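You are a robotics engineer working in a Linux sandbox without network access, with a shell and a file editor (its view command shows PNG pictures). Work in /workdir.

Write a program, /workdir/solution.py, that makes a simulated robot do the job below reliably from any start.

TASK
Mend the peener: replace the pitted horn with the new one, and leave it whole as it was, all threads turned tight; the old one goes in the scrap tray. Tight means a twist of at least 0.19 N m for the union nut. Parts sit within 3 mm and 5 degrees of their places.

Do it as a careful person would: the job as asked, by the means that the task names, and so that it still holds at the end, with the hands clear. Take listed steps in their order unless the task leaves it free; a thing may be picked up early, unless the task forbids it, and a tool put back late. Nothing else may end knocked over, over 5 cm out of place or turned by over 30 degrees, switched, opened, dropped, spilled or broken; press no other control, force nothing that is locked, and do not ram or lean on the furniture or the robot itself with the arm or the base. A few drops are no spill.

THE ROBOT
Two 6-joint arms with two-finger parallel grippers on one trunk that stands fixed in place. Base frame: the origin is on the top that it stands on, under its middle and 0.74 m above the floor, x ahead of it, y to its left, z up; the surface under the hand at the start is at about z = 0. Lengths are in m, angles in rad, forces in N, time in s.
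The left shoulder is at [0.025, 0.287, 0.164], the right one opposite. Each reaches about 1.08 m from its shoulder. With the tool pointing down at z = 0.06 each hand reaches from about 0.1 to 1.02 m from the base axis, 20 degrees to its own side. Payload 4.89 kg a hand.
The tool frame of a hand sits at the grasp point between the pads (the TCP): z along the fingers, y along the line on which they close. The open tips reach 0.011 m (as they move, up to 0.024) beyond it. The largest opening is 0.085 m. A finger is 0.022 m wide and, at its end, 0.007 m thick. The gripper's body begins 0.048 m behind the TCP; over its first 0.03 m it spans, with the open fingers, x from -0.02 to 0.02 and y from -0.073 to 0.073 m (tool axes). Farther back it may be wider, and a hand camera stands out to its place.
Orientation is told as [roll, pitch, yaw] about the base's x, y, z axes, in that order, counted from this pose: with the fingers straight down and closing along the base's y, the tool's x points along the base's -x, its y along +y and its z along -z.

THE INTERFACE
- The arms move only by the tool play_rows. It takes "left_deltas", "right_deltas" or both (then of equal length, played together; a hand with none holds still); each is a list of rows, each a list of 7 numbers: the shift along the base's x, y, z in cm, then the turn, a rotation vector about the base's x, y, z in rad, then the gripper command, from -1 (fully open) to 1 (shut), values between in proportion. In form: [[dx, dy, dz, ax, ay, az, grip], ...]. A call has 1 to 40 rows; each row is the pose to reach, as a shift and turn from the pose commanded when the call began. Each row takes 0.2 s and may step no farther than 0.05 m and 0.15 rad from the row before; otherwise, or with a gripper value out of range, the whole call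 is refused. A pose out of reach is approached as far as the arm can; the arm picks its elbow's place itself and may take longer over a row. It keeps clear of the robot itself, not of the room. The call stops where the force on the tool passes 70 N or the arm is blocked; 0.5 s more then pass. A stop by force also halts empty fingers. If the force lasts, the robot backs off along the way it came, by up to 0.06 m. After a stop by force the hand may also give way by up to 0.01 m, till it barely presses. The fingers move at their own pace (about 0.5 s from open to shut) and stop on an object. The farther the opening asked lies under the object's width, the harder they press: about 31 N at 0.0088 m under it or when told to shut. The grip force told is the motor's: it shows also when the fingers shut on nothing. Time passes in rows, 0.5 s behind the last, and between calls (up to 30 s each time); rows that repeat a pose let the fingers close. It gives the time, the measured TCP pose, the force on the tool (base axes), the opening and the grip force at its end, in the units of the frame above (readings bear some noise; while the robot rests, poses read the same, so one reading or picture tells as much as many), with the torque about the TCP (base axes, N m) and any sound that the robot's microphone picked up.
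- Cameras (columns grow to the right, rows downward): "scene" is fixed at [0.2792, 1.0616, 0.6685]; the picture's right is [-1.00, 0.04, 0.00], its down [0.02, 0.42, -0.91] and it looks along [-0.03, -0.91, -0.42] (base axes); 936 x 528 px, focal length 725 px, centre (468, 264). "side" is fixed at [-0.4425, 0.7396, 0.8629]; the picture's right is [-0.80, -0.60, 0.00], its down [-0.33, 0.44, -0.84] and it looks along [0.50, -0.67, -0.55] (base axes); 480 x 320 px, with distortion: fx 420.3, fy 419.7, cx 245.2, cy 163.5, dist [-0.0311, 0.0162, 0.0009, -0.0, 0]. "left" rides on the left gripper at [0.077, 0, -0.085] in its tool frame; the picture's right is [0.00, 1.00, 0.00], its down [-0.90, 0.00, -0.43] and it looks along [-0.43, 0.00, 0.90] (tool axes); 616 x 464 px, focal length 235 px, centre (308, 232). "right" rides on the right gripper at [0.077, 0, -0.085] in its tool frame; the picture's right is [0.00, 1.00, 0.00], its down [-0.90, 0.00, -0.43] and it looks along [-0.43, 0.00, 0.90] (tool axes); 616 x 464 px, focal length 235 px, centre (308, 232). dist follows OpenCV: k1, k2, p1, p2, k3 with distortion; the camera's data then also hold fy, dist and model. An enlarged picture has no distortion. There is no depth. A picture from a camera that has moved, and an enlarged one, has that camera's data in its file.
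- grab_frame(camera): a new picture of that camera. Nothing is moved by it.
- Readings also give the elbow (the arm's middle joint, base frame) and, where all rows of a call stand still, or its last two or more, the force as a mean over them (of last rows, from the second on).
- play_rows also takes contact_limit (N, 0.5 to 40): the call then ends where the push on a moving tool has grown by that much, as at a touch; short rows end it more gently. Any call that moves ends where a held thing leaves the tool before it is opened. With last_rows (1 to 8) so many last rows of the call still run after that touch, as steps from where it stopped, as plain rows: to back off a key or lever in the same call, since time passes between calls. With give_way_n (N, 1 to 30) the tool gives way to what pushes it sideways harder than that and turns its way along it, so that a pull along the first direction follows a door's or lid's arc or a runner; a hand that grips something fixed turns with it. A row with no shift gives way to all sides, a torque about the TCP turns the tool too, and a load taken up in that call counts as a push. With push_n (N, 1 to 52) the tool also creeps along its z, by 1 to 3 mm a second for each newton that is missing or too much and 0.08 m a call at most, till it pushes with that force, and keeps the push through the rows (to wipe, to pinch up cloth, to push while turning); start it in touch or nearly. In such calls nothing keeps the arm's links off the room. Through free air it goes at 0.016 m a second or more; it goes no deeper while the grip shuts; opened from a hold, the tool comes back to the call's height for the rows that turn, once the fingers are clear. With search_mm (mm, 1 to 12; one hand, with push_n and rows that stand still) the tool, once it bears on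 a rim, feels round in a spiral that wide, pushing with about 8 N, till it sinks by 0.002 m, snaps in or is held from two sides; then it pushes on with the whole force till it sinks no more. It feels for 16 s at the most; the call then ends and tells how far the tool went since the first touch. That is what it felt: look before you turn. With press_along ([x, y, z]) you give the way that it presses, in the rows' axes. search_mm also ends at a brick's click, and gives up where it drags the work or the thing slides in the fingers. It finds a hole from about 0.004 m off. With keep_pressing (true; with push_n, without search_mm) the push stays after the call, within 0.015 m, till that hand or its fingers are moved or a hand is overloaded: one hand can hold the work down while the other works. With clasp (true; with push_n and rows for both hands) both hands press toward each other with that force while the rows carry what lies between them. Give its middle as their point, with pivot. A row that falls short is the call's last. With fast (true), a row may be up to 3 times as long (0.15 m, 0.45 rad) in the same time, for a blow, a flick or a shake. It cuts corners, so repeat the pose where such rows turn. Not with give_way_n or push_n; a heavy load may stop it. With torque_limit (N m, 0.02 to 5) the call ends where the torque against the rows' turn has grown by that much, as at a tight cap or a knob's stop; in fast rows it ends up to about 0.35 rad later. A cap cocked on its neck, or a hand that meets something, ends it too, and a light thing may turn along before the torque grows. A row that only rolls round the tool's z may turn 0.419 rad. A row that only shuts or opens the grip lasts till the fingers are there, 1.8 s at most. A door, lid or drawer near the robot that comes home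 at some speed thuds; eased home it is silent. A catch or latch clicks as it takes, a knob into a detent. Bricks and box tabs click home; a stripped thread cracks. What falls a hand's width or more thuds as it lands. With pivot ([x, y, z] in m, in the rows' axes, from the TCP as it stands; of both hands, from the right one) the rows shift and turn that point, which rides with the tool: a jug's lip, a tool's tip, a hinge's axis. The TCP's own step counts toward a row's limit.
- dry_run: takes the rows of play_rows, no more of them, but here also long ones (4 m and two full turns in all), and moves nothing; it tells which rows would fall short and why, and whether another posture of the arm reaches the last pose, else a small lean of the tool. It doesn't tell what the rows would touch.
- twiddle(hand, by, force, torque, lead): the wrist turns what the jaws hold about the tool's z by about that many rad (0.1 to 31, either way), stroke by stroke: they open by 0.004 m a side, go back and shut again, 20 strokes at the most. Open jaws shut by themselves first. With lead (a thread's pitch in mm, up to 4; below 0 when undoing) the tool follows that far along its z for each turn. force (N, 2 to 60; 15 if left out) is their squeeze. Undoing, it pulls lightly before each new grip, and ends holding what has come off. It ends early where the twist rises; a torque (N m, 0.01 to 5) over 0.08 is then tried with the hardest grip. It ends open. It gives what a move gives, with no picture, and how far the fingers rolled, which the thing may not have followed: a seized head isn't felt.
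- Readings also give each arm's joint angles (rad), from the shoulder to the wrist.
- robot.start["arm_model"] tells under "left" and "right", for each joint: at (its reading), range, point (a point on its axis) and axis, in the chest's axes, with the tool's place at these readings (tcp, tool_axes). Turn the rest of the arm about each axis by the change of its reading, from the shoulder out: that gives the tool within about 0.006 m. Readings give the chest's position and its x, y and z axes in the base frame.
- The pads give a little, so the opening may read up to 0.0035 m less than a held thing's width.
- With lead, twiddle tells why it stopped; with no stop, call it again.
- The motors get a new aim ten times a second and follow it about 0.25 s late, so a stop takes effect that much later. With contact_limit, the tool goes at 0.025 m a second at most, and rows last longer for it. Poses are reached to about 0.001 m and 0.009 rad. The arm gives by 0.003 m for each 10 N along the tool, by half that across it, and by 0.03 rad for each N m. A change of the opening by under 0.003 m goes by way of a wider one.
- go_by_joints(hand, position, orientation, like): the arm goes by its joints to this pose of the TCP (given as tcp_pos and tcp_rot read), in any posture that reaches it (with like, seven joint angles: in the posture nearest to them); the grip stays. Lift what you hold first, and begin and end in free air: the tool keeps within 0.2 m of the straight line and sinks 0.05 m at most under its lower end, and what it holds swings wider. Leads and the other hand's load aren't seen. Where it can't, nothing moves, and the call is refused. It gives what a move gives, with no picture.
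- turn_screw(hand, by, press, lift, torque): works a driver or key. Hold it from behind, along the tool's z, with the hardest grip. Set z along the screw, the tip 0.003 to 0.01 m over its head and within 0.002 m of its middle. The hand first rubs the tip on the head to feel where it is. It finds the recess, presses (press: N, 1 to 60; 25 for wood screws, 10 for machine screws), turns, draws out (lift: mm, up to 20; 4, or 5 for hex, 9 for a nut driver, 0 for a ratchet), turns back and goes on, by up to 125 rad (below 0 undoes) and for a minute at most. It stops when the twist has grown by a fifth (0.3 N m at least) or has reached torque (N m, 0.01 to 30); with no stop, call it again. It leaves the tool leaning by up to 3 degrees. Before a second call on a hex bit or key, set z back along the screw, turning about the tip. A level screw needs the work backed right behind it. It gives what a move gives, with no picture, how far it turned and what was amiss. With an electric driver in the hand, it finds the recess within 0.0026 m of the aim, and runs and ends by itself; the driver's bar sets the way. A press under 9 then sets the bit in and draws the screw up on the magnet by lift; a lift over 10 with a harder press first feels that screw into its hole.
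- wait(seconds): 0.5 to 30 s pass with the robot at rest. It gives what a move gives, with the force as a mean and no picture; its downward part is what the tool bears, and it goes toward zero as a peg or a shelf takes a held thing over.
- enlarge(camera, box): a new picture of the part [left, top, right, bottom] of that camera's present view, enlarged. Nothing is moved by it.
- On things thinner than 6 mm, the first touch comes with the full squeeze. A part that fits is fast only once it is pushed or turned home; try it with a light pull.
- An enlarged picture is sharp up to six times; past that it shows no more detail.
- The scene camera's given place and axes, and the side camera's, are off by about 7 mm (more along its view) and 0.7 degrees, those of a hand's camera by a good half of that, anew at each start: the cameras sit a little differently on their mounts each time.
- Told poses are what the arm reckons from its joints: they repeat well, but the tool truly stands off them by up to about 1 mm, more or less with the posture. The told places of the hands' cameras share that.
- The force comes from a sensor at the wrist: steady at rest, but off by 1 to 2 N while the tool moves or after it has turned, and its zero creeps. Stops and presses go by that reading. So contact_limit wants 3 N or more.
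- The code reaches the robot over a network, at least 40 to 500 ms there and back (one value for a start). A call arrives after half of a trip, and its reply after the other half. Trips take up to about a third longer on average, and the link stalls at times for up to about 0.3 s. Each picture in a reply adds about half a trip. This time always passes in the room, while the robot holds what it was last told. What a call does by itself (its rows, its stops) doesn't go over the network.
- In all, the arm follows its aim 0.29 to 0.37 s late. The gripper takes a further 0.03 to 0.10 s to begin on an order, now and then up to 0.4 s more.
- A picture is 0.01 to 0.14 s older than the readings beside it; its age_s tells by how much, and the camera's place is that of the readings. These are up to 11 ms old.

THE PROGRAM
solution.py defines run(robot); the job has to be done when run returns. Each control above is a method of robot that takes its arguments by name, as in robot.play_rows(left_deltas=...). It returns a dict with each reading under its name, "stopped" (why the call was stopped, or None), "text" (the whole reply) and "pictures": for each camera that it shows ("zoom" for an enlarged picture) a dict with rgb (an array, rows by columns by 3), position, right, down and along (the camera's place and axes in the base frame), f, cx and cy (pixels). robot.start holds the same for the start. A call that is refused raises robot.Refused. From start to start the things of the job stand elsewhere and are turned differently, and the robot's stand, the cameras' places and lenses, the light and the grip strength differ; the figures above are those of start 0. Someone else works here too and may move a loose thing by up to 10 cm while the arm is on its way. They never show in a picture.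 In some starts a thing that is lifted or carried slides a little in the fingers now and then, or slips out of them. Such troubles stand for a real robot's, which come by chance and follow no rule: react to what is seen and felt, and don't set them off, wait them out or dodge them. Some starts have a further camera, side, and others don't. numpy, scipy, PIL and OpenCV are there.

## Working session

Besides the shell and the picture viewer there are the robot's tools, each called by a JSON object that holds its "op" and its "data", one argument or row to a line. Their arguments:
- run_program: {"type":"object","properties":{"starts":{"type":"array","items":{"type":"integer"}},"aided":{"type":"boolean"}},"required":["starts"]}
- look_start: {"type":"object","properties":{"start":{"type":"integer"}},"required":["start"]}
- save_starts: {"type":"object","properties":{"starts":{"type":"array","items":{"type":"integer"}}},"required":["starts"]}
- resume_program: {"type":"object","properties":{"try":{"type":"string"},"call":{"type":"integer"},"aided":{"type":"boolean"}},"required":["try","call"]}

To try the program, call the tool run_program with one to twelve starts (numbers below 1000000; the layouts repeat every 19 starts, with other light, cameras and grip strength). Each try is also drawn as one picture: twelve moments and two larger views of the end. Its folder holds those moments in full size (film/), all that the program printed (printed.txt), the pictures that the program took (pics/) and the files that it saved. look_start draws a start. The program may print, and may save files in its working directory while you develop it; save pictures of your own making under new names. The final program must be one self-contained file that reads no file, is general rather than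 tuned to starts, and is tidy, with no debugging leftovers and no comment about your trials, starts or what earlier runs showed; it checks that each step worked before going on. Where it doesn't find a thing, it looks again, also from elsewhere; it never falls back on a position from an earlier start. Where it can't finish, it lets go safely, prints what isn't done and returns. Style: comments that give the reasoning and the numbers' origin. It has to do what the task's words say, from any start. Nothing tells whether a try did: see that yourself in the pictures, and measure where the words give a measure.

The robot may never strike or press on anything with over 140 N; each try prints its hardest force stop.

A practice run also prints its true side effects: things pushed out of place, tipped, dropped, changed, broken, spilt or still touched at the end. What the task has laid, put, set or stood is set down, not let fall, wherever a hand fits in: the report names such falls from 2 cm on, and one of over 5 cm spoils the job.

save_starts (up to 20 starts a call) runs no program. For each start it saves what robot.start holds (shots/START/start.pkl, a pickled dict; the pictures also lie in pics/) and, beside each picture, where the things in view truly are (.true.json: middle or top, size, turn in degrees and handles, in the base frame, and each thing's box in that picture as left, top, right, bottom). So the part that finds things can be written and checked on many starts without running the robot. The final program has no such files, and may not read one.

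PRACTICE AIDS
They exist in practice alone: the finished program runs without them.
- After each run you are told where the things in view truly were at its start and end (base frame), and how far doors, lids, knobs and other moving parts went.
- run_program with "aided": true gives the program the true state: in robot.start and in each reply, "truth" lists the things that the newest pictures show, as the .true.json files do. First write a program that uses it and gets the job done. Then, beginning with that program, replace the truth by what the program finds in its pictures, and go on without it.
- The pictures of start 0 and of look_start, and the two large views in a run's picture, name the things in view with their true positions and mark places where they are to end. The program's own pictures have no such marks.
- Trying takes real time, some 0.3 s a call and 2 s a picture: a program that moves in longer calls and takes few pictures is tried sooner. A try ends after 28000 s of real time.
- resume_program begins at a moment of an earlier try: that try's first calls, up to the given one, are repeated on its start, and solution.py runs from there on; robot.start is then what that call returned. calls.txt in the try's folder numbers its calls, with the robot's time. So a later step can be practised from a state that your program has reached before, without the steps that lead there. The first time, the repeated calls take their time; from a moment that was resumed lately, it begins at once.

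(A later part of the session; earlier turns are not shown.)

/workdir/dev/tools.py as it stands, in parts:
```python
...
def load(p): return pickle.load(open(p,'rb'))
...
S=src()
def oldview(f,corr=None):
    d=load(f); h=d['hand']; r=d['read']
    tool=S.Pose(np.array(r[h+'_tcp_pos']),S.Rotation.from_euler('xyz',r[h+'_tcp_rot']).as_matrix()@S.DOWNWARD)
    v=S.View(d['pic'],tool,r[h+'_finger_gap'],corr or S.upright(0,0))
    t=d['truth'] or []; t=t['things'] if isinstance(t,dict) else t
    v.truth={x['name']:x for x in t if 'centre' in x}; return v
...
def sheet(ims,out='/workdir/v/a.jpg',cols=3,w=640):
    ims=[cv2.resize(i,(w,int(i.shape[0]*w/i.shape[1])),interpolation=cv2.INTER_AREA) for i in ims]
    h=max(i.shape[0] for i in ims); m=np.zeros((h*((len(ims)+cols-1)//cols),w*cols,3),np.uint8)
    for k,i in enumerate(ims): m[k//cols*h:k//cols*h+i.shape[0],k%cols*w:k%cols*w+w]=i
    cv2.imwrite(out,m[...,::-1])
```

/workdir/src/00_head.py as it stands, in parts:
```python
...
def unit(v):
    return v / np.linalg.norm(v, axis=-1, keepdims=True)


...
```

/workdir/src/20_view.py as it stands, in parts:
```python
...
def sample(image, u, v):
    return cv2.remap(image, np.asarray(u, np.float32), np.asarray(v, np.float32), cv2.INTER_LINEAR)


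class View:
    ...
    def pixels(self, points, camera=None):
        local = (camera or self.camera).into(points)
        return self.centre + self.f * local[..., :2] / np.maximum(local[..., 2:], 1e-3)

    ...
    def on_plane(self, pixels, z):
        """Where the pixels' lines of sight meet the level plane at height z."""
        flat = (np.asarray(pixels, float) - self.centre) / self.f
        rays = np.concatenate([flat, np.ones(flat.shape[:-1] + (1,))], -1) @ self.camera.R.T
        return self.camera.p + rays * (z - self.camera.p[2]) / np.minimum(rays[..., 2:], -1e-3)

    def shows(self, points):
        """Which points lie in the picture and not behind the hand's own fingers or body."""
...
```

View /workdir/v/a.jpg

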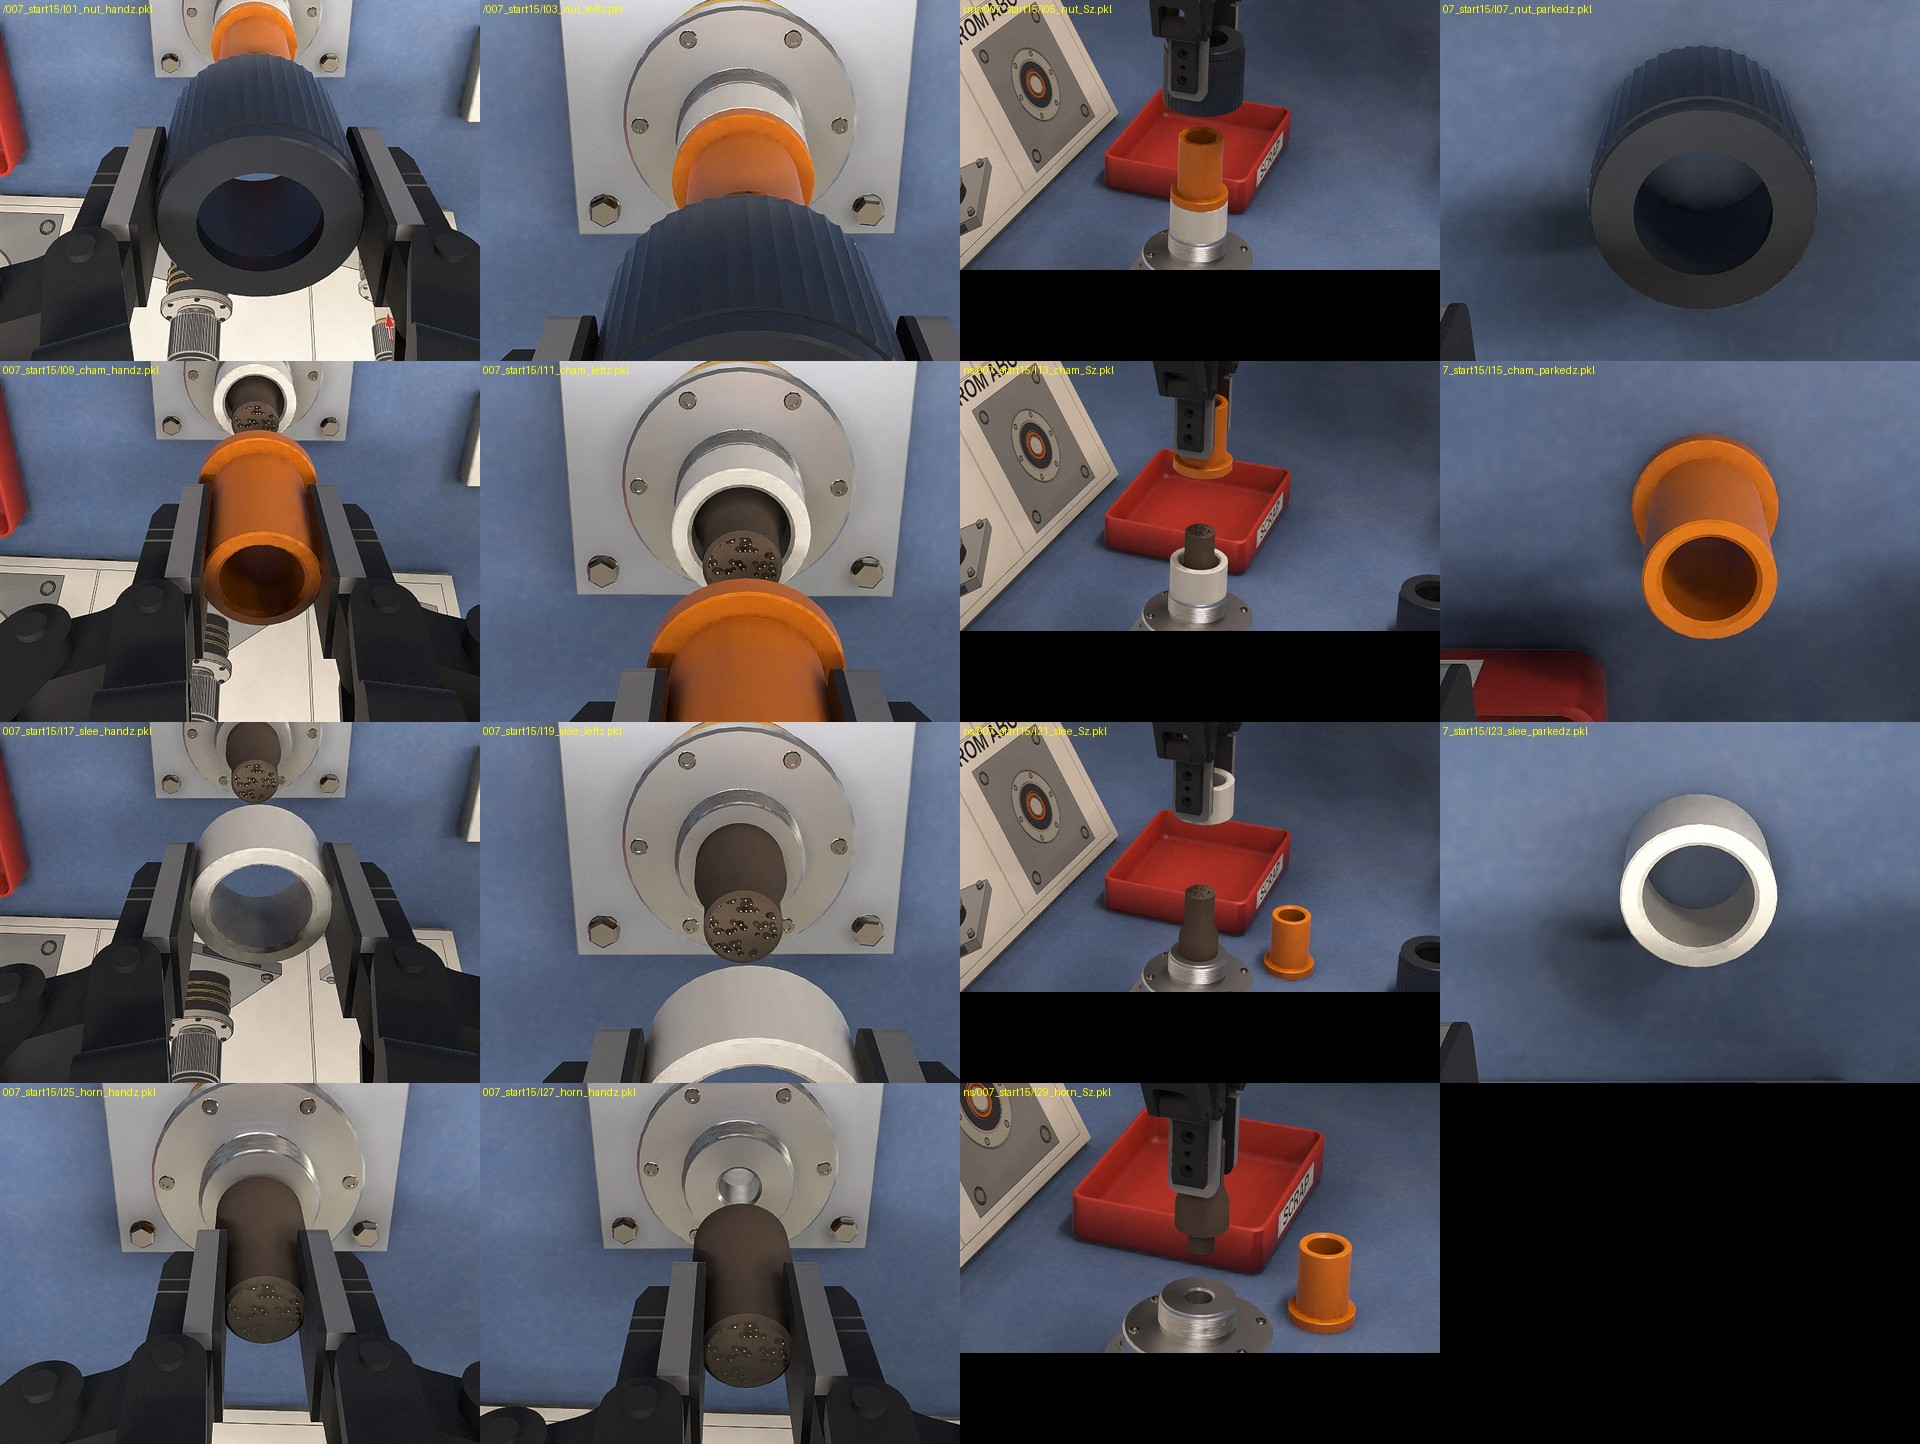

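```bash
cd /workdir && python3 - <<'E'
import pickle,json,glob,numpy as np
np.set_printoptions(precision=4,suppress=True,linewidth=200)
for s in (0,1,2,5,7,11):
    d=pickle.load(open(f'shots/{s}/start.pkl','rb'))
    for h in('left','right'):
        m=d['arm_model'][h]; P=np.array(m['point'])+d['chest position']; A=np.array(m['axis']); t=np.array(m['tcp'])+d['chest position']
        lat=A[1]; 
        flat=lambda v:v-lat*(v@lat)
        print(s,h,P[0],'lat',(P[1:]-P[0])@lat,(t-P[0])@lat,'len',*[round(np.linalg.norm(flat(P[j]-P[i])),4) for i,j in((1,3),(3,4))],round((P[6]-P[5])@A[5],4),round((t-P[5])@A[6],4), t-d[h+'_tcp_pos'])
    print([k for k in d if 'head' in k], d['chest axes'][0])
E
grep -n "dry" -r runs/*/calls.txt | head; grep -h -i "dry" runs/*/printed.txt | head -5 | cut -c1-600; sed -n 1,30p runs/008_start15/printed.txt | cut -c1-260
```

```text
0 left [0.06   0.4199 0.164 ] lat [-0.138 -0.138 -0.007 -0.007 -0.134 -0.134] -0.1341426 len 0.425 0.3919 0.1 -0.2421 [-0.0001  0.      0.0001]
0 right [ 0.06   -0.4201  0.164 ] lat [0.138 0.138 0.007 0.007 0.134 0.134] 0.13397701999999997 len 0.425 0.3921 -0.0999 0.242 [-0.0002 -0.0003  0.0002]
[] [1.0, 0.0004, 0.0]
1 left [0.06   0.4199 0.1639] lat [-0.138  -0.138  -0.007  -0.0069 -0.134  -0.134 ] -0.13405112000000002 len 0.425 0.392 0.1 -0.242 [ 0.0001 -0.0002 -0.0001]
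1 right [ 0.06   -0.4201  0.1639] lat [0.138  0.138  0.007  0.007  0.134  0.1339] 0.13370829 len 0.4251 0.392 -0.1 0.242 [-0.0003 -0.0003  0.    ]
[] [1.0, 0.0004, 0.0]
2 left [0.0599 0.4199 0.164 ] lat [-0.138  -0.138  -0.007  -0.007  -0.134  -0.1341] -0.13403559999999998 len 0.425 0.392 0.1 -0.242 [ 0.0002 -0.0002  0.    ]
2 right [ 0.0599 -0.4201  0.164 ] lat [0.138  0.138  0.007  0.0071 0.134  0.134 ] 0.13408387 len 0.4251 0.392 -0.1 0.2421 [-0.0002 -0.0003  0.    ]
[] [1.0, 0.0004, 0.0]
5 left [0.06   0.42   0.1641] lat [-0.138  -0.138  -0.007  -0.0071 -0.134  -0.134 ] -0.1340261 len 0.425 0.392 0.0999 -0.2421 [ 0.0002 -0.0001  0.0001]
5 right [ 0.06   -0.42    0.1641] lat [0.138  0.138  0.0069 0.0069 0.134  0.1339] 0.13388240999999998 len 0.4251 0.392 -0.0999 0.2421 [0.     0.     0.0001]
['head pan, tilt'] [1.0, 0.0, 0.0]
7 left [0.06   0.4201 0.1639] lat [-0.138  -0.138  -0.007  -0.007  -0.134  -0.1341] -0.13410701 len 0.4251 0.392 0.1 -0.242 [0.0001 0.0002 0.0001]
7 right [ 0.06   -0.4199  0.1639] lat [0.138 0.138 0.007 0.007 0.134 0.134] 0.13394077999999998 len 0.425 0.392 -0.1 0.242 [ 0.0001  0.     -0.0001]
[] [1.0, 0.0, 0.0]
11 left [0.06  0.42  0.164] lat [-0.138  -0.138  -0.007  -0.007  -0.134  -0.1342] -0.13435704 len 0.4251 0.392 0.1001 -0.242 [-0.0002  0.0001  0.0002]
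11 right [ 0.06  -0.42   0.164] lat [0.138  0.138  0.0069 0.007  0.134  0.134 ] 0.13396159 len 0.4251 0.3919 -0.1 0.2421 [-0.0002 -0.0001  0.0001]
[] [1.0, 0.0, 0.0]
go t 239.8 p [0.3442, -0.221, 0.1594] r [0.002, 0.002, -0.004] F [0.0, 0.3, -1.2] T [-0.05, 0.03, -0.01] gap 0.0179 gf 42.0 stop None []
go t 243.2 p [0.3448, -0.2103, 0.0796] r [0.0, -0.803, -1.567] F [-1.1, -0.9, 3.2] T [0.57, -0.16, 0.1] gap 0.0179 gf 41.6 stop None []
touch t 246.0 p [0.3444, -0.2108, 0.0486] r [0.0, -0.804, -1.565] F [0.7, -0.2, 0.3] T [-0.07, 0.04, -0.03] gap 0.0179 gf 41.9 stop stopped in row 11 (left hand): the force on the tool changed by as much as was asked; the commanded pose now lies on the row's l
   truth horn [0.223, 0.124] z[0.0, 0.055] y-79.0 t0 | guide sleeve [0.15, 0.019] z[0.0, 0.022] y-90.0 t0[0.034, 0.034, 0.022] | shot chamber [0.25, -0.13] z[0.0, 0.042] y-89.0 t0 | union nut [0.15, -0.121] z[0.0, 0.039] y-25.0 t0
go t 247.7 p [0.3444, -0.2108, 0.0486] r [-0.002, -0.804, -1.565] F [0.4, -0.4, -0.4] T [-0.01, 0.05, -0.03] gap 0.0406 gf 0.1 stop None []
go t 248.9 p [0.3452, -0.2097, 0.1196] r [-0.002, -0.805, -1.564] F [0.5, 0.0, -1.2] T [-0.12, 0.05, -0.07] gap 0.041 gf 0.1 stop None []
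   truth horn [0.223, 0.124] z[0.0, 0.055] y-79.0 t0 | guide sleeve [0.15, 0.019] z[0.0, 0.022] y-90.0 t0[0.034, 0.034, 0.022] | shot chamber [0.25, -0.13] z[0.0, 0.042] y-89.0 t0 | union nut [0.15, -0.121] z[0.0, 0.039] y-25.0 t0 | pitted horn [0.348, -0.214]
go t 252.8 p [0.3, -0.0987, 0.2001] r [-0.009, -0.002, -0.004] F [1.0, 0.1, -4.4] T [-0.09, 0.2, 0.01] gap 0.0406 gf 0.0 stop None []
go t 254.8 p [0.2234, 0.1243, 0.1994] r [-0.012, -0.003, -0.005] F [1.3, 0.4, -3.9] T [-0.12, 0.22, 0.02] gap 0.0706 gf 0.0 stop None []
go t 256.5 p [0.2232, 0.1255, 0.0592] r [-0.007, 0.0, -0.005] F [0.5, 0.8, -3.8] T [-0.19, 0.15, 0.02] gap 0.0706 gf 0.1 stop None []
grip t 257.9 p [0.2234, 0.1253, 0.0593] r [-0.005, 0.002, -0.005] F [1.1, 0.5, -3.7] T [-0.15, 0.26, 0.01] gap 0.0175 gf 42.0 stop None []
go t 259.3 p [0.2236, 0.1248, 0.152] r [-0.005, 0.002, -0.005] F [1.0, 1.1, -5.3] T [-0.23, 0.19, 0.0] gap 0.0175 gf 41.6 stop None []
go t 260.9 p [0.2747, 0.0019, 0.1512] r [-0.004, 0.002, -0.005] F [0.7, 1.0, -4.9] T [-0.24, 0.16, 0.04] gap 0.0175 gf 41.4 stop None []
   truth horn [0.274, 0.002] z[0.092, 0.147] y-79.0 t0 | guide sleeve [0.15, 0.019] z[0.0, 0.022] y-90.0 t0[0.034, 0.034, 0.022] | shot chamber [0.25, -0.13] z[0.0, 0.042] y-89.0 t0 | union nut [0.15, -0.121] z[0.0, 0.039] y-25.0 t0 | pitted horn [0.348, -0.21
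go t 262.4 p [0.2751, 0.0015, 0.1396] r [-0.005, 0.002, -0.005] F [1.0, 0.5, -4.4] T [-0.14, 0.2, 0.02] gap 0.0175 gf 42.1 stop None []
insert t 265.5 p [0.2755, 0.0012, 0.1243] r [-0.009, 0.0, -0.005] F [0.0, -0.5, 0.6] T [0.01, -0.01, 0.02] gap 0.0175 gf 41.7 stop stopped in row 10 (left hand): the force on the tool changed by as much as was asked; the commanded pose now lies on the row's li
   truth horn [0.275, 0.001] z[0.065, 0.12] y-79.0 t1 | guide sleeve [0.15, 0.019] z[0.0, 0.022] y-90.0 t0[0.034, 0.034, 0.022] | shot chamber [0.25, -0.13] z[0.0, 0.042] y-89.0 t0 | union nut [0.15, -0.121] z[0.0, 0.039] y-25.0 t0 | pitted horn [0.348, -0.214
go t 267.2 p [0.2752, 0.0021, 0.1241] r [-0.009, 0.0, -0.005] F [0.1, -0.2, -0.3] T [-0.02, -0.01, 0.02] gap 0.0503 gf 0.0 stop None []
go t 268.4 p [0.2744, 0.0009, 0.1701] r [-0.009, -0.002, -0.005] F [0.1, -0.1, -0.4] T [-0.02, 0.01, -0.01] gap 0.0503 gf 0.1 stop None []
   truth horn [0.275, 0.0] z[0.065, 0.12] y-79.0 t0 | guide sleeve [0.15, 0.019] z[0.0, 0.022] y-90.0 t0[0.034, 0.034, 0.022] | shot chamber [0.25, -0.13] z[0.0, 0.042] y-89.0 t0 | union nut [0.15, -0.121] z[0.0, 0.039] y-25.0 t0 | pitted horn [0.348, -0.214] 
go t 270.4 p [0.1497, 0.0203, 0.1999] r [-0.009, -0.003, -0.004] F [0.5, 0.2, -0.1] T [-0.04, 0.11, -0.03] gap 0.0706 gf 0.2 stop None []
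go t 272.4 p [0.1495, 0.0202, 0.0279] r [-0.006, 0.002, -0.005] F [-0.2, 0.3, -0.3] T [-0.02, -0.03, 0.01] gap 0.0706 gf 0.0 stop None []
grip t 274.4 p [0.1495, 0.0202, 0.0283] r [-0.004, 0.002, -0.004] F [0.4, 0.1, 0.0] T [-0.04, 0.02, 0.0] gap 0.0343 gf 41.3 stop None []
go t 276.0 p [0.1494, 0.0204, 0.1628] r [-0.004, 0.002, -0.004] F [-0.1, 0.2, -0.6] T [-0.05, -0.03, -0.03] gap 0.0343 gf 41.1 stop None []
go t 277.6 p [0.2764, 0.0009, 0.1634] r [-0.006, 0.002, -0.004] F [0.0, -0.2, -0.5] T [-0.01, -0.01, 0.0] gap 0.0343 gf 41.4 stop None []
   truth horn [0.275, 0.0] z[0.065, 0.12] y-79.0 t0 | guide sleeve [0.276, 0.001] z[0.135, 0.157] y-90.0 t0[0.034, 0.034, 0.022] | shot chamber [0.25, -0.13] z[0.0, 0.042] y-89.0 t0 | union nut [0.15, -0.121] z[0.0, 0.039] y-25.0 t0 | pitted horn [0.348, -0.21
go t 279.1 p [0.2762, 0.0008, 0.1514] r [-0.004, 0.002, -0.004] F [0.0, 0.2, 0.1] T [-0.06, 0.0, -0.03] gap 0.0343 gf 42.0 stop None []
insert t 284.8 p [0.2756, 0.0009, 0.106] r [-0.004, 0.002, -0.005] F [-0.5, -0.6, 1.0] T [0.02, 0.0, -0.01] gap 0.0343 gf 41.8 stop stopped in row 24 (left hand): the force on the tool changed by as much as was asked; the commanded pose now lies on the row's l
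   truth horn [0.275, 0.0] z[0.065, 0.12] y-79.0 t0 | guide sleeve [0.276, 0.0] z[0.078, 0.1] y-90.0 t0[0.034, 0.034, 0.022] | shot chamber [0.25, -0.13] z[0.0, 0.042] y-89.0 t0 | union nut [0.15, -0.121] z[0.0, 0.039] y-25.0 t0 | pitted horn [0.348, -0.214] z
go t 286.3 p [0.2763, 0.0012, 0.106] r [-0.004, 0.002, -0.004] F [0.1, 0.2, 0.0] T [-0.03, -0.01, 0.01] gap 0.0601 gf 0.1 stop None []
```

```bash
cd /workdir && sed -n 30,200p runs/008_start15/printed.txt | grep -v "^   truth" | cut -c1-250 | tail -42; echo; sed -n '/^def run/,$p' runs/008_start15/solution.py | tail -25; grep -v "^   truth" runs/003_start15/printed.txt | cut -c1-250 | tail -32
```

```text
go t 287.5 p [0.2755, 0.0, 0.17] r [-0.006, 0.002, -0.005] F [0.1, 0.0, -0.5] T [0.04, 0.0, -0.01] gap 0.0601 gf 0.0 stop None []
go t 289.6 p [0.251, -0.1301, 0.2] r [0.0, 0.002, -0.005] F [0.1, 0.3, -0.5] T [-0.06, 0.03, 0.0] gap 0.0698 gf 0.0 stop None []
go t 291.4 p [0.2512, -0.1292, 0.038] r [-0.003, 0.004, -0.005] F [0.1, -0.3, 0.0] T [0.05, -0.03, 0.0] gap 0.0698 gf 0.0 stop None []
grip t 292.8 p [0.2513, -0.1295, 0.0383] r [-0.003, 0.002, -0.005] F [-0.1, -0.2, 0.1] T [0.06, -0.03, 0.01] gap 0.0265 gf 41.8 stop None []
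go t 294.4 p [0.2512, -0.1295, 0.1735] r [-0.003, 0.002, -0.004] F [0.1, -0.1, -0.9] T [0.0, -0.01, -0.01] gap 0.0265 gf 41.7 stop None []
go t 296.0 p [0.2753, 0.001, 0.1729] r [-0.005, 0.004, -0.004] F [-0.3, -0.1, -0.4] T [0.0, -0.07, 0.01] gap 0.0265 gf 42.1 stop None []
go t 297.5 p [0.2754, 0.0005, 0.161] r [-0.003, 0.002, -0.005] F [0.2, -0.3, -0.2] T [0.08, 0.03, 0.02] gap 0.0265 gf 42.0 stop None []
insert t 300.9 p [0.2756, 0.001, 0.138] r [-0.003, 0.002, -0.004] F [-1.1, 1.0, 5.1] T [0.01, -0.04, 0.01] gap 0.0265 gf 42.0 stop None []
go t 303.0 p [0.2756, 0.001, 0.138] r [-0.003, 0.002, -0.004] F [-0.1, 0.6, -0.1] T [-0.12, -0.03, 0.0] gap 0.0601 gf 0.0 stop None []
go t 304.2 p [0.2749, -0.0, 0.1808] r [-0.005, 0.002, -0.005] F [-0.3, 0.3, -0.7] T [-0.05, -0.03, -0.02] gap 0.0601 gf 0.0 stop None []
go t 306.4 p [0.1497, -0.1206, 0.2002] r [0.0, 0.0, -0.004] F [-0.1, 0.7, -0.7] T [-0.12, -0.02, -0.01] gap 0.0698 gf 0.1 stop None []
go t 308.2 p [0.1501, -0.1204, 0.0319] r [-0.002, 0.002, -0.004] F [-0.5, 0.4, -0.5] T [-0.09, -0.06, 0.0] gap 0.0698 gf 0.1 stop None []
grip t 310.1 p [0.15, -0.1202, 0.0322] r [-0.003, 0.002, -0.003] F [-0.2, 0.3, -0.4] T [-0.07, -0.04, 0.01] gap 0.0468 gf 41.7 stop None []
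go t 311.7 p [0.1502, -0.1209, 0.1892] r [-0.003, 0.002, -0.003] F [-0.7, 0.7, -3.2] T [-0.13, -0.12, -0.05] gap 0.0468 gf 42.0 stop None []
go t 313.5 p [0.2753, 0.0001, 0.1888] r [-0.003, 0.004, -0.003] F [-1.0, 0.2, -2.1] T [-0.06, -0.15, -0.02] gap 0.0468 gf 41.5 stop None []
go t 315.0 p [0.2751, -0.0001, 0.1769] r [-0.003, 0.004, -0.003] F [-0.6, 0.3, -2.1] T [-0.06, -0.08, 0.01] gap 0.0468 gf 41.7 stop None []
insert t 320.1 p [0.2756, -0.0004, 0.1402] r [-0.003, 0.002, -0.003] F [-0.1, 0.2, -2.1] T [-0.01, -0.03, 0.0] gap 0.0468 gf 41.6 stop stopped in row 22 (left hand): the force on the tool changed by as much as was asked; the commanded pose now lies o
search t 325.8 p [0.2758, 0.0005, 0.1103] r [-0.002, 0.002, -0.003] F [0.7, -0.6, -2.3] T [0.03, 0.01, -0.02] gap 0.0468 gf 41.7 stop stopped in row 6 (left hand): it sank and bears again, or is held from two sides; the commanded pose is now the meas
open t 327.2 p [0.2758, 0.0005, 0.1103] r [-0.002, 0.002, -0.003] F [0.2, 0.2, 0.3] T [-0.02, 0.02, -0.04] gap 0.0601 gf 0.0 stop None []
go t 328.8 p [0.2759, 0.0005, 0.1101] r [0.0, -0.001, 1.599] F [2.5, -1.4, -3.7] T [0.13, 0.4, -0.06] gap 0.0605 gf 0.1 stop None []
grip t 330.6 p [0.2748, 0.0004, 0.1106] r [0.003, 0.0, 1.599] F [-0.2, -2.4, -3.6] T [0.02, 0.64, -0.07] gap 0.0468 gf 41.2 stop None []
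turn t 342.1 p [0.2747, 0.0005, 0.1097] r [0.002, 0.0, 3.081] F [-7.9, 7.1, 12.5] T [-0.24, -0.92, 0.15] gap 0.0468 gf 41.4 stop None []
open t 343.9 p [0.2747, 0.0005, 0.1096] r [0.002, 0.0, 3.081] F [-5.6, 2.9, 9.0] T [-0.2, -0.91, 0.1] gap 0.0601 gf 0.1 stop None []
go t 347.1 p [0.2747, 0.0005, 0.1078] r [-0.005, 0.002, 1.597] F [-0.1, 0.5, 0.5] T [-0.08, -0.04, 0.01] gap 0.0601 gf 0.1 stop None []
grip t 349.0 p [0.2745, 0.0004, 0.1081] r [-0.005, 0.002, 1.597] F [-0.3, 0.2, 0.4] T [-0.06, -0.06, 0.02] gap 0.046 gf 41.7 stop None []
turn t 359.6 p [0.2749, 0.0001, 0.107] r [-0.007, 0.002, 3.075] F [-7.5, 6.5, 12.3] T [0.07, -0.71, 0.11] gap 0.046 gf 42.1 stop None []
open t 361.4 p [0.2749, 0.0001, 0.107] r [-0.007, 0.002, 3.074] F [-5.3, 2.8, 8.5] T [-0.16, -0.81, 0.09] gap 0.0608 gf 0.0 stop None []
go t 364.7 p [0.2751, -0.0002, 0.1064] r [-0.004, -0.002, 1.597] F [0.2, -0.2, -0.2] T [0.05, 0.05, 0.0] gap 0.0608 gf 0.0 stop None []
grip t 366.5 p [0.2747, -0.0003, 0.1065] r [-0.002, -0.002, 1.595] F [-3.5, -1.8, 0.1] T [0.08, -0.02, -0.02] gap 0.0468 gf 41.5 stop None []
turn t 378.3 p [0.2753, 0.0004, 0.1053] r [-0.005, 0.005, 3.083] F [-7.9, 6.7, 12.1] T [-0.29, -0.86, 0.15] gap 0.0468 gf 41.5 stop None []
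open t 380.2 p [0.2753, 0.0005, 0.1052] r [-0.005, 0.003, 3.083] F [-5.8, 3.3, 9.0] T [-0.25, -0.88, 0.1] gap 0.0601 gf 0.1 stop None []
go t 383.4 p [0.2751, -0.0004, 0.1038] r [0.001, 0.004, 1.595] F [-0.2, 0.3, 0.6] T [-0.04, 0.0, 0.03] gap 0.0601 gf 0.1 stop None []
grip t 385.2 p [0.2746, -0.0005, 0.1039] r [0.002, 0.003, 1.594] F [-3.5, -1.3, 0.4] T [-0.01, -0.01, 0.03] gap 0.0468 gf 41.2 stop None []
turn t 395.0 p [0.2758, 0.0003, 0.103] r [-0.001, 0.005, 3.081] F [-4.9, 8.3, 12.1] T [-0.3, -0.81, 0.14] gap 0.0468 gf 41.7 stop None []
open t 396.9 p [0.2758, 0.0004, 0.1029] r [-0.001, 0.005, 3.079] F [-5.4, 3.2, 8.9] T [-0.25, -0.85, 0.08] gap 0.0605 gf 0.0 stop None []
go t 400.1 p [0.2752, -0.0008, 0.1018] r [0.0, 0.003, 1.6] F [-0.2, 0.0, 0.3] T [-0.01, -0.07, 0.0] gap 0.0605 gf 0.1 stop None []
grip t 401.9 p [0.2746, -0.0011, 0.102] r [0.002, 0.003, 1.599] F [0.4, 0.0, 0.8] T [-0.03, 0.05, 0.0] gap 0.0468 gf 42.0 stop None []
turn t 411.4 p [0.276, 0.0004, 0.1007] r [-0.002, 0.007, 3.082] F [-2.8, 9.1, 11.1] T [-0.2, -1.05, 0.09] gap 0.0468 gf 41.2 stop None []
open t 413.2 p [0.2761, 0.0005, 0.1006] r [-0.002, 0.007, 3.08] F [-5.6, 2.9, 9.0] T [-0.18, -0.85, 0.07] gap 0.0605 gf 0.0 stop None []
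go t 416.4 p [0.2743, -0.0012, 0.0998] r [-0.005, 0.005, 1.599] F [0.0, 0.0, -0.1] T [-0.01, 0.02, 0.02] gap 0.0605 gf 0.0 stop None []
grip t 418.2 p [0.2744, -0.0012, 0.1001] r [-0.005, 0.005, 1.599] F [-0.1, 0.1, -0.2] T [-0.02, 0.04, 0.0] gap 0.0464 gf 41.4 stop None []
turn t 420.6 p [0.2733, -0.0005, 0.0997] r [-0.004, 0.003, 0.691] F [-1.1, 0.9, 1.9] T [0.09, -0.19, -0.28] gap 0.046 gf 40.9 stop stopped in row 9 (left hand): the torque grew by the amount asked; the commanded pose is now the measured one []

    P=np.array([0.275,0,0]); 
    a.go([0.345,-0.22,0.16]); a.go([0.345,-0.21,0.08],ori(-np.pi/2,-0.8)); a.go([0.345,-0.21,0.03],step=0.004,contact_limit=4,tag='touch')
    a.truth(a.zoom('tray',[0.345,-0.22,0.04],0.16,'scene'))
    a.go(gap=0.04); a.go([0.345,-0.21,0.12]); a.truth(a.zoom('tray',[0.345,-0.22,0.01],0.14))
    a.go([0.3,-0.1,0.2],ori(0))
    def fetch(name,xy,z,ztop,zin,err):
        a.go([*xy,0.2],gap=0.07); a.go([*xy,z]); a.go(gap=0,tag='grip'); a.go([*xy,ztop+0.015]); 
        q=P[:2]+err
        a.go([*q,ztop+0.015]); a.truth(a.zoom(name,a.p-[0,0,0.03],0.09))
        a.go([*q,ztop+0.003])
        r=a.go([*q,zin-0.002],step=0.002,contact_limit=6,tag='insert')
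        a.truth(a.snap(name))
        if a.p[2]>zin+0.002:
            a.go(hold=5,push_n=8,search_mm=3,tag='search')
            a.truth(a.snap(name))
    fetch('horn',(0.223,0.124),0.059,0.137,0.124,[0.0,0.0012]); a.go(gap=0.05); a.go([*P[:2],0.17]); a.truth(a.zoom('hornin',[*P[:2],0.1],0.08))
    fetch('slee',(0.150,0.0195),0.028,0.148,0.106,[0.0012,0.0]); a.go(gap=0.06); a.go([*P[:2],0.17]); a.truth(a.zoom('sleein',[*P[:2],0.1],0.08))
    fetch('cham',(0.2507,-0.1294),0.038,0.158,0.138,[0.0,0.0012]); a.go(gap=0.06); a.go([*P[:2],0.18]); a.truth(a.zoom('chamin',[*P[:2],0.1],0.08))
    fetch('nut',(0.150,-0.1205),0.032,0.174,0.110,[0.0,0.0])
    z=a.p[2]
    for i in range(7):
        a.go(gap=0.06,tag='open'); a.go(dyaw=1.6 if i==0 else 4.8,astep=0.41); a.go(gap=0,tag='grip')
        r=a.go([*P[:2],a.p[2]-0.0015*4.8/6.283-0.001],dyaw=-4.8,astep=0.14,torque_limit=0.2,tag='turn'); a.sync()
        a.truth(a.snap('nut'))
        if r['stopped']: break
go t 6.2 p [0.2231, 0.1234, 0.1701] r [-0.002, 0.001, 1.569] F [2.4, -1.5, -3.3] T [0.11, 0.34, -0.05] gap 0.085 gf 0.1 stop None ["left joints allow a turn about the tool's z of: [5.236, -0.698]"] []
go t 7.6 p [0.2228, 0.1239, 0.0896] r [0.0, 0.0, 1.567] F [2.5, -1.4, -3.6] T [0.08, 0.36, -0.06] gap 0.085 gf 0.0 stop None ["left joints allow a turn about the tool's z of: [5.236, -0.698]"] []
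go t 10.1 p [0.2229, 0.1237, 0.1804] r [-0.003, 0.004, 1.567] F [2.4, -1.0, -3.9] T [0.01, 0.34, -0.07] gap 0.085 gf 0.0 stop None ["left joints allow a turn about the tool's z of: [5.236, -0.698]"] []
go t 11.7 p [0.2747, -0.0003, 0.1794] r [0.0, -0.004, 1.567] F [2.2, -0.9, -3.7] T [0.03, 0.34, -0.06] gap 0.085 gf 0.1 stop None ["left joints allow a turn about the tool's z of: [5.411, -0.524]"] []
go t 15.4 p [0.2747, -0.0002, 0.1795] r [-0.003, -0.002, -0.004] F [0.0, 0.3, -0.1] T [-0.05, 0.01, -0.05] gap 0.085 gf 0.1 stop None ["left joints allow a turn about the tool's z of: [3.84, -2.094]"] []
go t 19.1 p [0.2749, -0.0002, 0.1796] r [-0.003, -0.003, -1.573] F [-2.5, 1.7, 3.6] T [-0.16, -0.41, 0.04] gap 0.085 gf 0.0 stop None ["left joints allow a turn about the tool's z of: [2.269, -3.665]"] []
go t 22.8 p [0.2749, -0.0002, 0.1801] r [0.002, -0.004, -0.002] F [-0.1, 0.3, 0.0] T [-0.06, -0.02, -0.03] gap 0.085 gf 0.1 stop None ["left joints allow a turn about the tool's z of: [3.84, -2.094]"] []
go t 24.6 p [0.2748, -0.0001, 0.1076] r [0.0, 0.0, -0.002] F [0.0, 0.2, 0.5] T [-0.04, -0.03, -0.02] gap 0.085 gf 0.0 stop None ["left joints allow a turn about the tool's z of: [3.84, -2.094]"] []
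tw t 88.7 p [0.2747, 0.0012, 0.1117] r [0.01, -0.016, 1.75] F [2.4, -1.0, -4.2] T [0.02, 0.37, -0.07] gap 0.0706 gf 0.0 stop None ['fingers rolled: -11.188', 'strokes: 6'] []
time_s: 88.7
left_tcp_pos: [0.2747, 0.0012, 0.1117]
left_tcp_rot: [0.01, -0.016, 1.75]
left_ft_force: [2.4, -1.0, -4.2]
left_mean force: [2.4, -0.99, -4.13]
left_wrist_torque: [0.02, 0.37, -0.07]
left_finger_gap: 0.0706
left_grasp_force: 0.0
left_joint angles: [0.808, 0.093, 0.0, 2.11, 2.185, 1.571, 2.559]
left_elbow: [0.082, 0.387, 0.5869]
right_tcp_pos: [0.6158, -0.3592, 0.3637]
right_tcp_rot: [-0.004, -0.002, 0.002]
right_ft_force: [-0.2, -0.1, -0.1]
right_mean force: [0.17, -0.15, -0.01]
right_wrist_torque: [0.02, -0.02, 0.0]
right_finger_gap: 0.085
right_grasp_force: 0.0
right_joint angles: [-0.133, 0.12, 0.0, 1.401, 1.524, 1.574, -0.133]
right_elbow: [0.111, -0.4199, 0.586]
chest position: [0.0, -0.0001, 0.164]
chest axes: [[1.0, 0.0, 0.0], [0.0, 1.0, 0.0], [0.0, 0.0, 1.0]]
fingers rolled: -11.188
strokes: 6 ['stopped', 'text', 'time_s', 'left_tcp_pos', 'left_tcp_rot', 'left_ft_force', 'left_mean force', 'left_wrist_torque', 'left_finger_gap', 'left_grasp_force', 'left_joint angles', 'left_elbow', 'right_tcp_pos', 'right_tcp_rot', 'right_ft_fo
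```

```bash
cd /workdir/dev && python3 - <<'E'
from tools import *
np.set_printoptions(precision=3)
R='../runs/009_start0/'
a=oldview(R+'l11_horn.pkl'); b=oldview(R+'l13_horn.pkl'); c=oldview(R+'l01_over.pkl'); d=oldview(R+'l15_horn.pkl')
def tri(*obs):
    A=0;B=0
    for v,u in obs:
        r=S.unit(v.camera.R@np.r_[(np.array(u)-v.centre)/v.f,1]); M=np.eye(3)-np.outer(r,r); A=A+M; B=B+M@v.camera.p
    return np.linalg.solve(A,B)
print('corner +y',tri((a,(299,147)),(b,(1013-616,226)),(c,(815-616,693-464))))
print('corner -y',tri((a,(299,216)),(b,(937-616,226)),(c,(814-616,727-464))))
print('rear',a.on_plane([55,175],0.108),'mast foot',a.on_plane([219,187],0.108),a.on_plane([200,167],0.108),a.on_plane([200,208],0.108))
print('drum',d.on_plane([1579-1232,265],0),d.on_plane([1640-1232,206],0))
# mast axis in plane y=0
for u in ((0,256),(100,222)):
    r=a.camera.R@np.r_[(np.array(u)-a.centre)/a.f,1]; print(a.camera.p-r*a.camera.p[1]/r[1])
s=load('../shots/5/start.pkl'); print(s['pictures']['scene']['position'],s['head pan, tilt'])
print([ (i,load(f'../shots/{i}/start.pkl').get('head pan, tilt')) for i in range(19)])
E
```

```text
corner +y [0.08  0.028 0.092]
corner -y [ 0.076 -0.027  0.101]
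rear [-0.106  0.007  0.108] mast foot [ 0.015 -0.002  0.108] [0.003 0.013 0.108] [-0.003 -0.019  0.108]
drum [0.048 0.006 0.   ] [ 0.004 -0.049  0.   ]
[-0.027  0.     0.213]
[-0.016  0.     0.182]
[-0.092  0.015  0.839] [0.216, 1.066]
[(0, None), (1, None), (2, None), (3, None), (4, None), (5, [0.216, 1.066]), (6, None), (7, None), (8, [-0.442, 1.084]), (9, None), (10, None), (11, None), (12, None), (13, [-0.148, 1.216]), (14, None), (15, None), (16, None), (17, None), (18, [-0.749, 1.201])]
```

```bash
cd /workdir/dev && cat > t2.py <<'E'
from tools import *
L=load('layouts.pkl')
ims=[]
for s in (0,1,2,3,4,5,6,7,8,12,14,17):
    vs=[oldview(f) for f in sorted(glob.glob(f'../runs/009_start{s}/*_over.pkl'))]
    v=vs[0]; T=v.truth; P=np.array(T['union nut']['centre'][:2])
    g=np.dstack(np.meshgrid(np.arange(0,.6,.002),np.arange(-.45,.45,.002),indexing='ij')); g=np.dstack([g,0*g[...,0]])
    u=v.pixels(g); o=S.sample(v.rgb,u[...,0],u[...,1]).astype(float)+4; sh=v.shows(g)
    bench=np.median(o[sh],0)
    def col(p):
        u=v.pixels(np.array(p)); c=cv2.blur(v.rgb,(3,3))[int(round(u[1])),int(round(u[0]))]+4.; c=np.log(c/bench); return np.array([c[0]-c[1],c[1]-c[2],c[1]])
    st=T['horn stand']['centre']; lf=T['leaflet']['centre']
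    print(s,bench,'or',col([P[0]+.0115,P[1],.142]),'tray',col([*T['scrap tray']['centre'][:2],0]),'stand',col([*st[:2],.014]),'plate',col([P[0]-.048,P[1],.012]),'leaf',col([lf[0]-.08,lf[1]+.05,.025]))
    w=np.log(o/bench); w=(w[...,0]-w[...,2])
    ims.append(np.vstack([(o*sh[...,None]).clip(0,255).astype(np.uint8),cv2.applyColorMap(((w*sh+.3)/1.5*255).clip(0,255).astype(np.uint8),cv2.COLORMAP_JET)[...,::-1]]))
print(oldview('../runs/009_start0/l04_calz.pkl').rgb.shape)
sheet(ims,cols=4,w=450)
E
python3 t2.py
```

```text
Traceback (most recent call last):
  File "/workdir/dev/t2.py", line 8, in <module>
    u=v.pixels(g); o=S.sample(v.rgb,u[...,0],u[...,1]).astype(float)+4; sh=v.shows(g)
                                                                           ~~~~~~~^^^
  File "/tmp/S_all.py", line 202, in shows
    crossings = (np.array(corners)[:, None, :] - eye) / ray
                ~~~~~~~~~~~~~~~~~~~~~~~~~~~~~~~~~~~~~~^~~~~
ValueError: operands could not be broadcast together with shapes (2,1,3) (300,450,3) 
```

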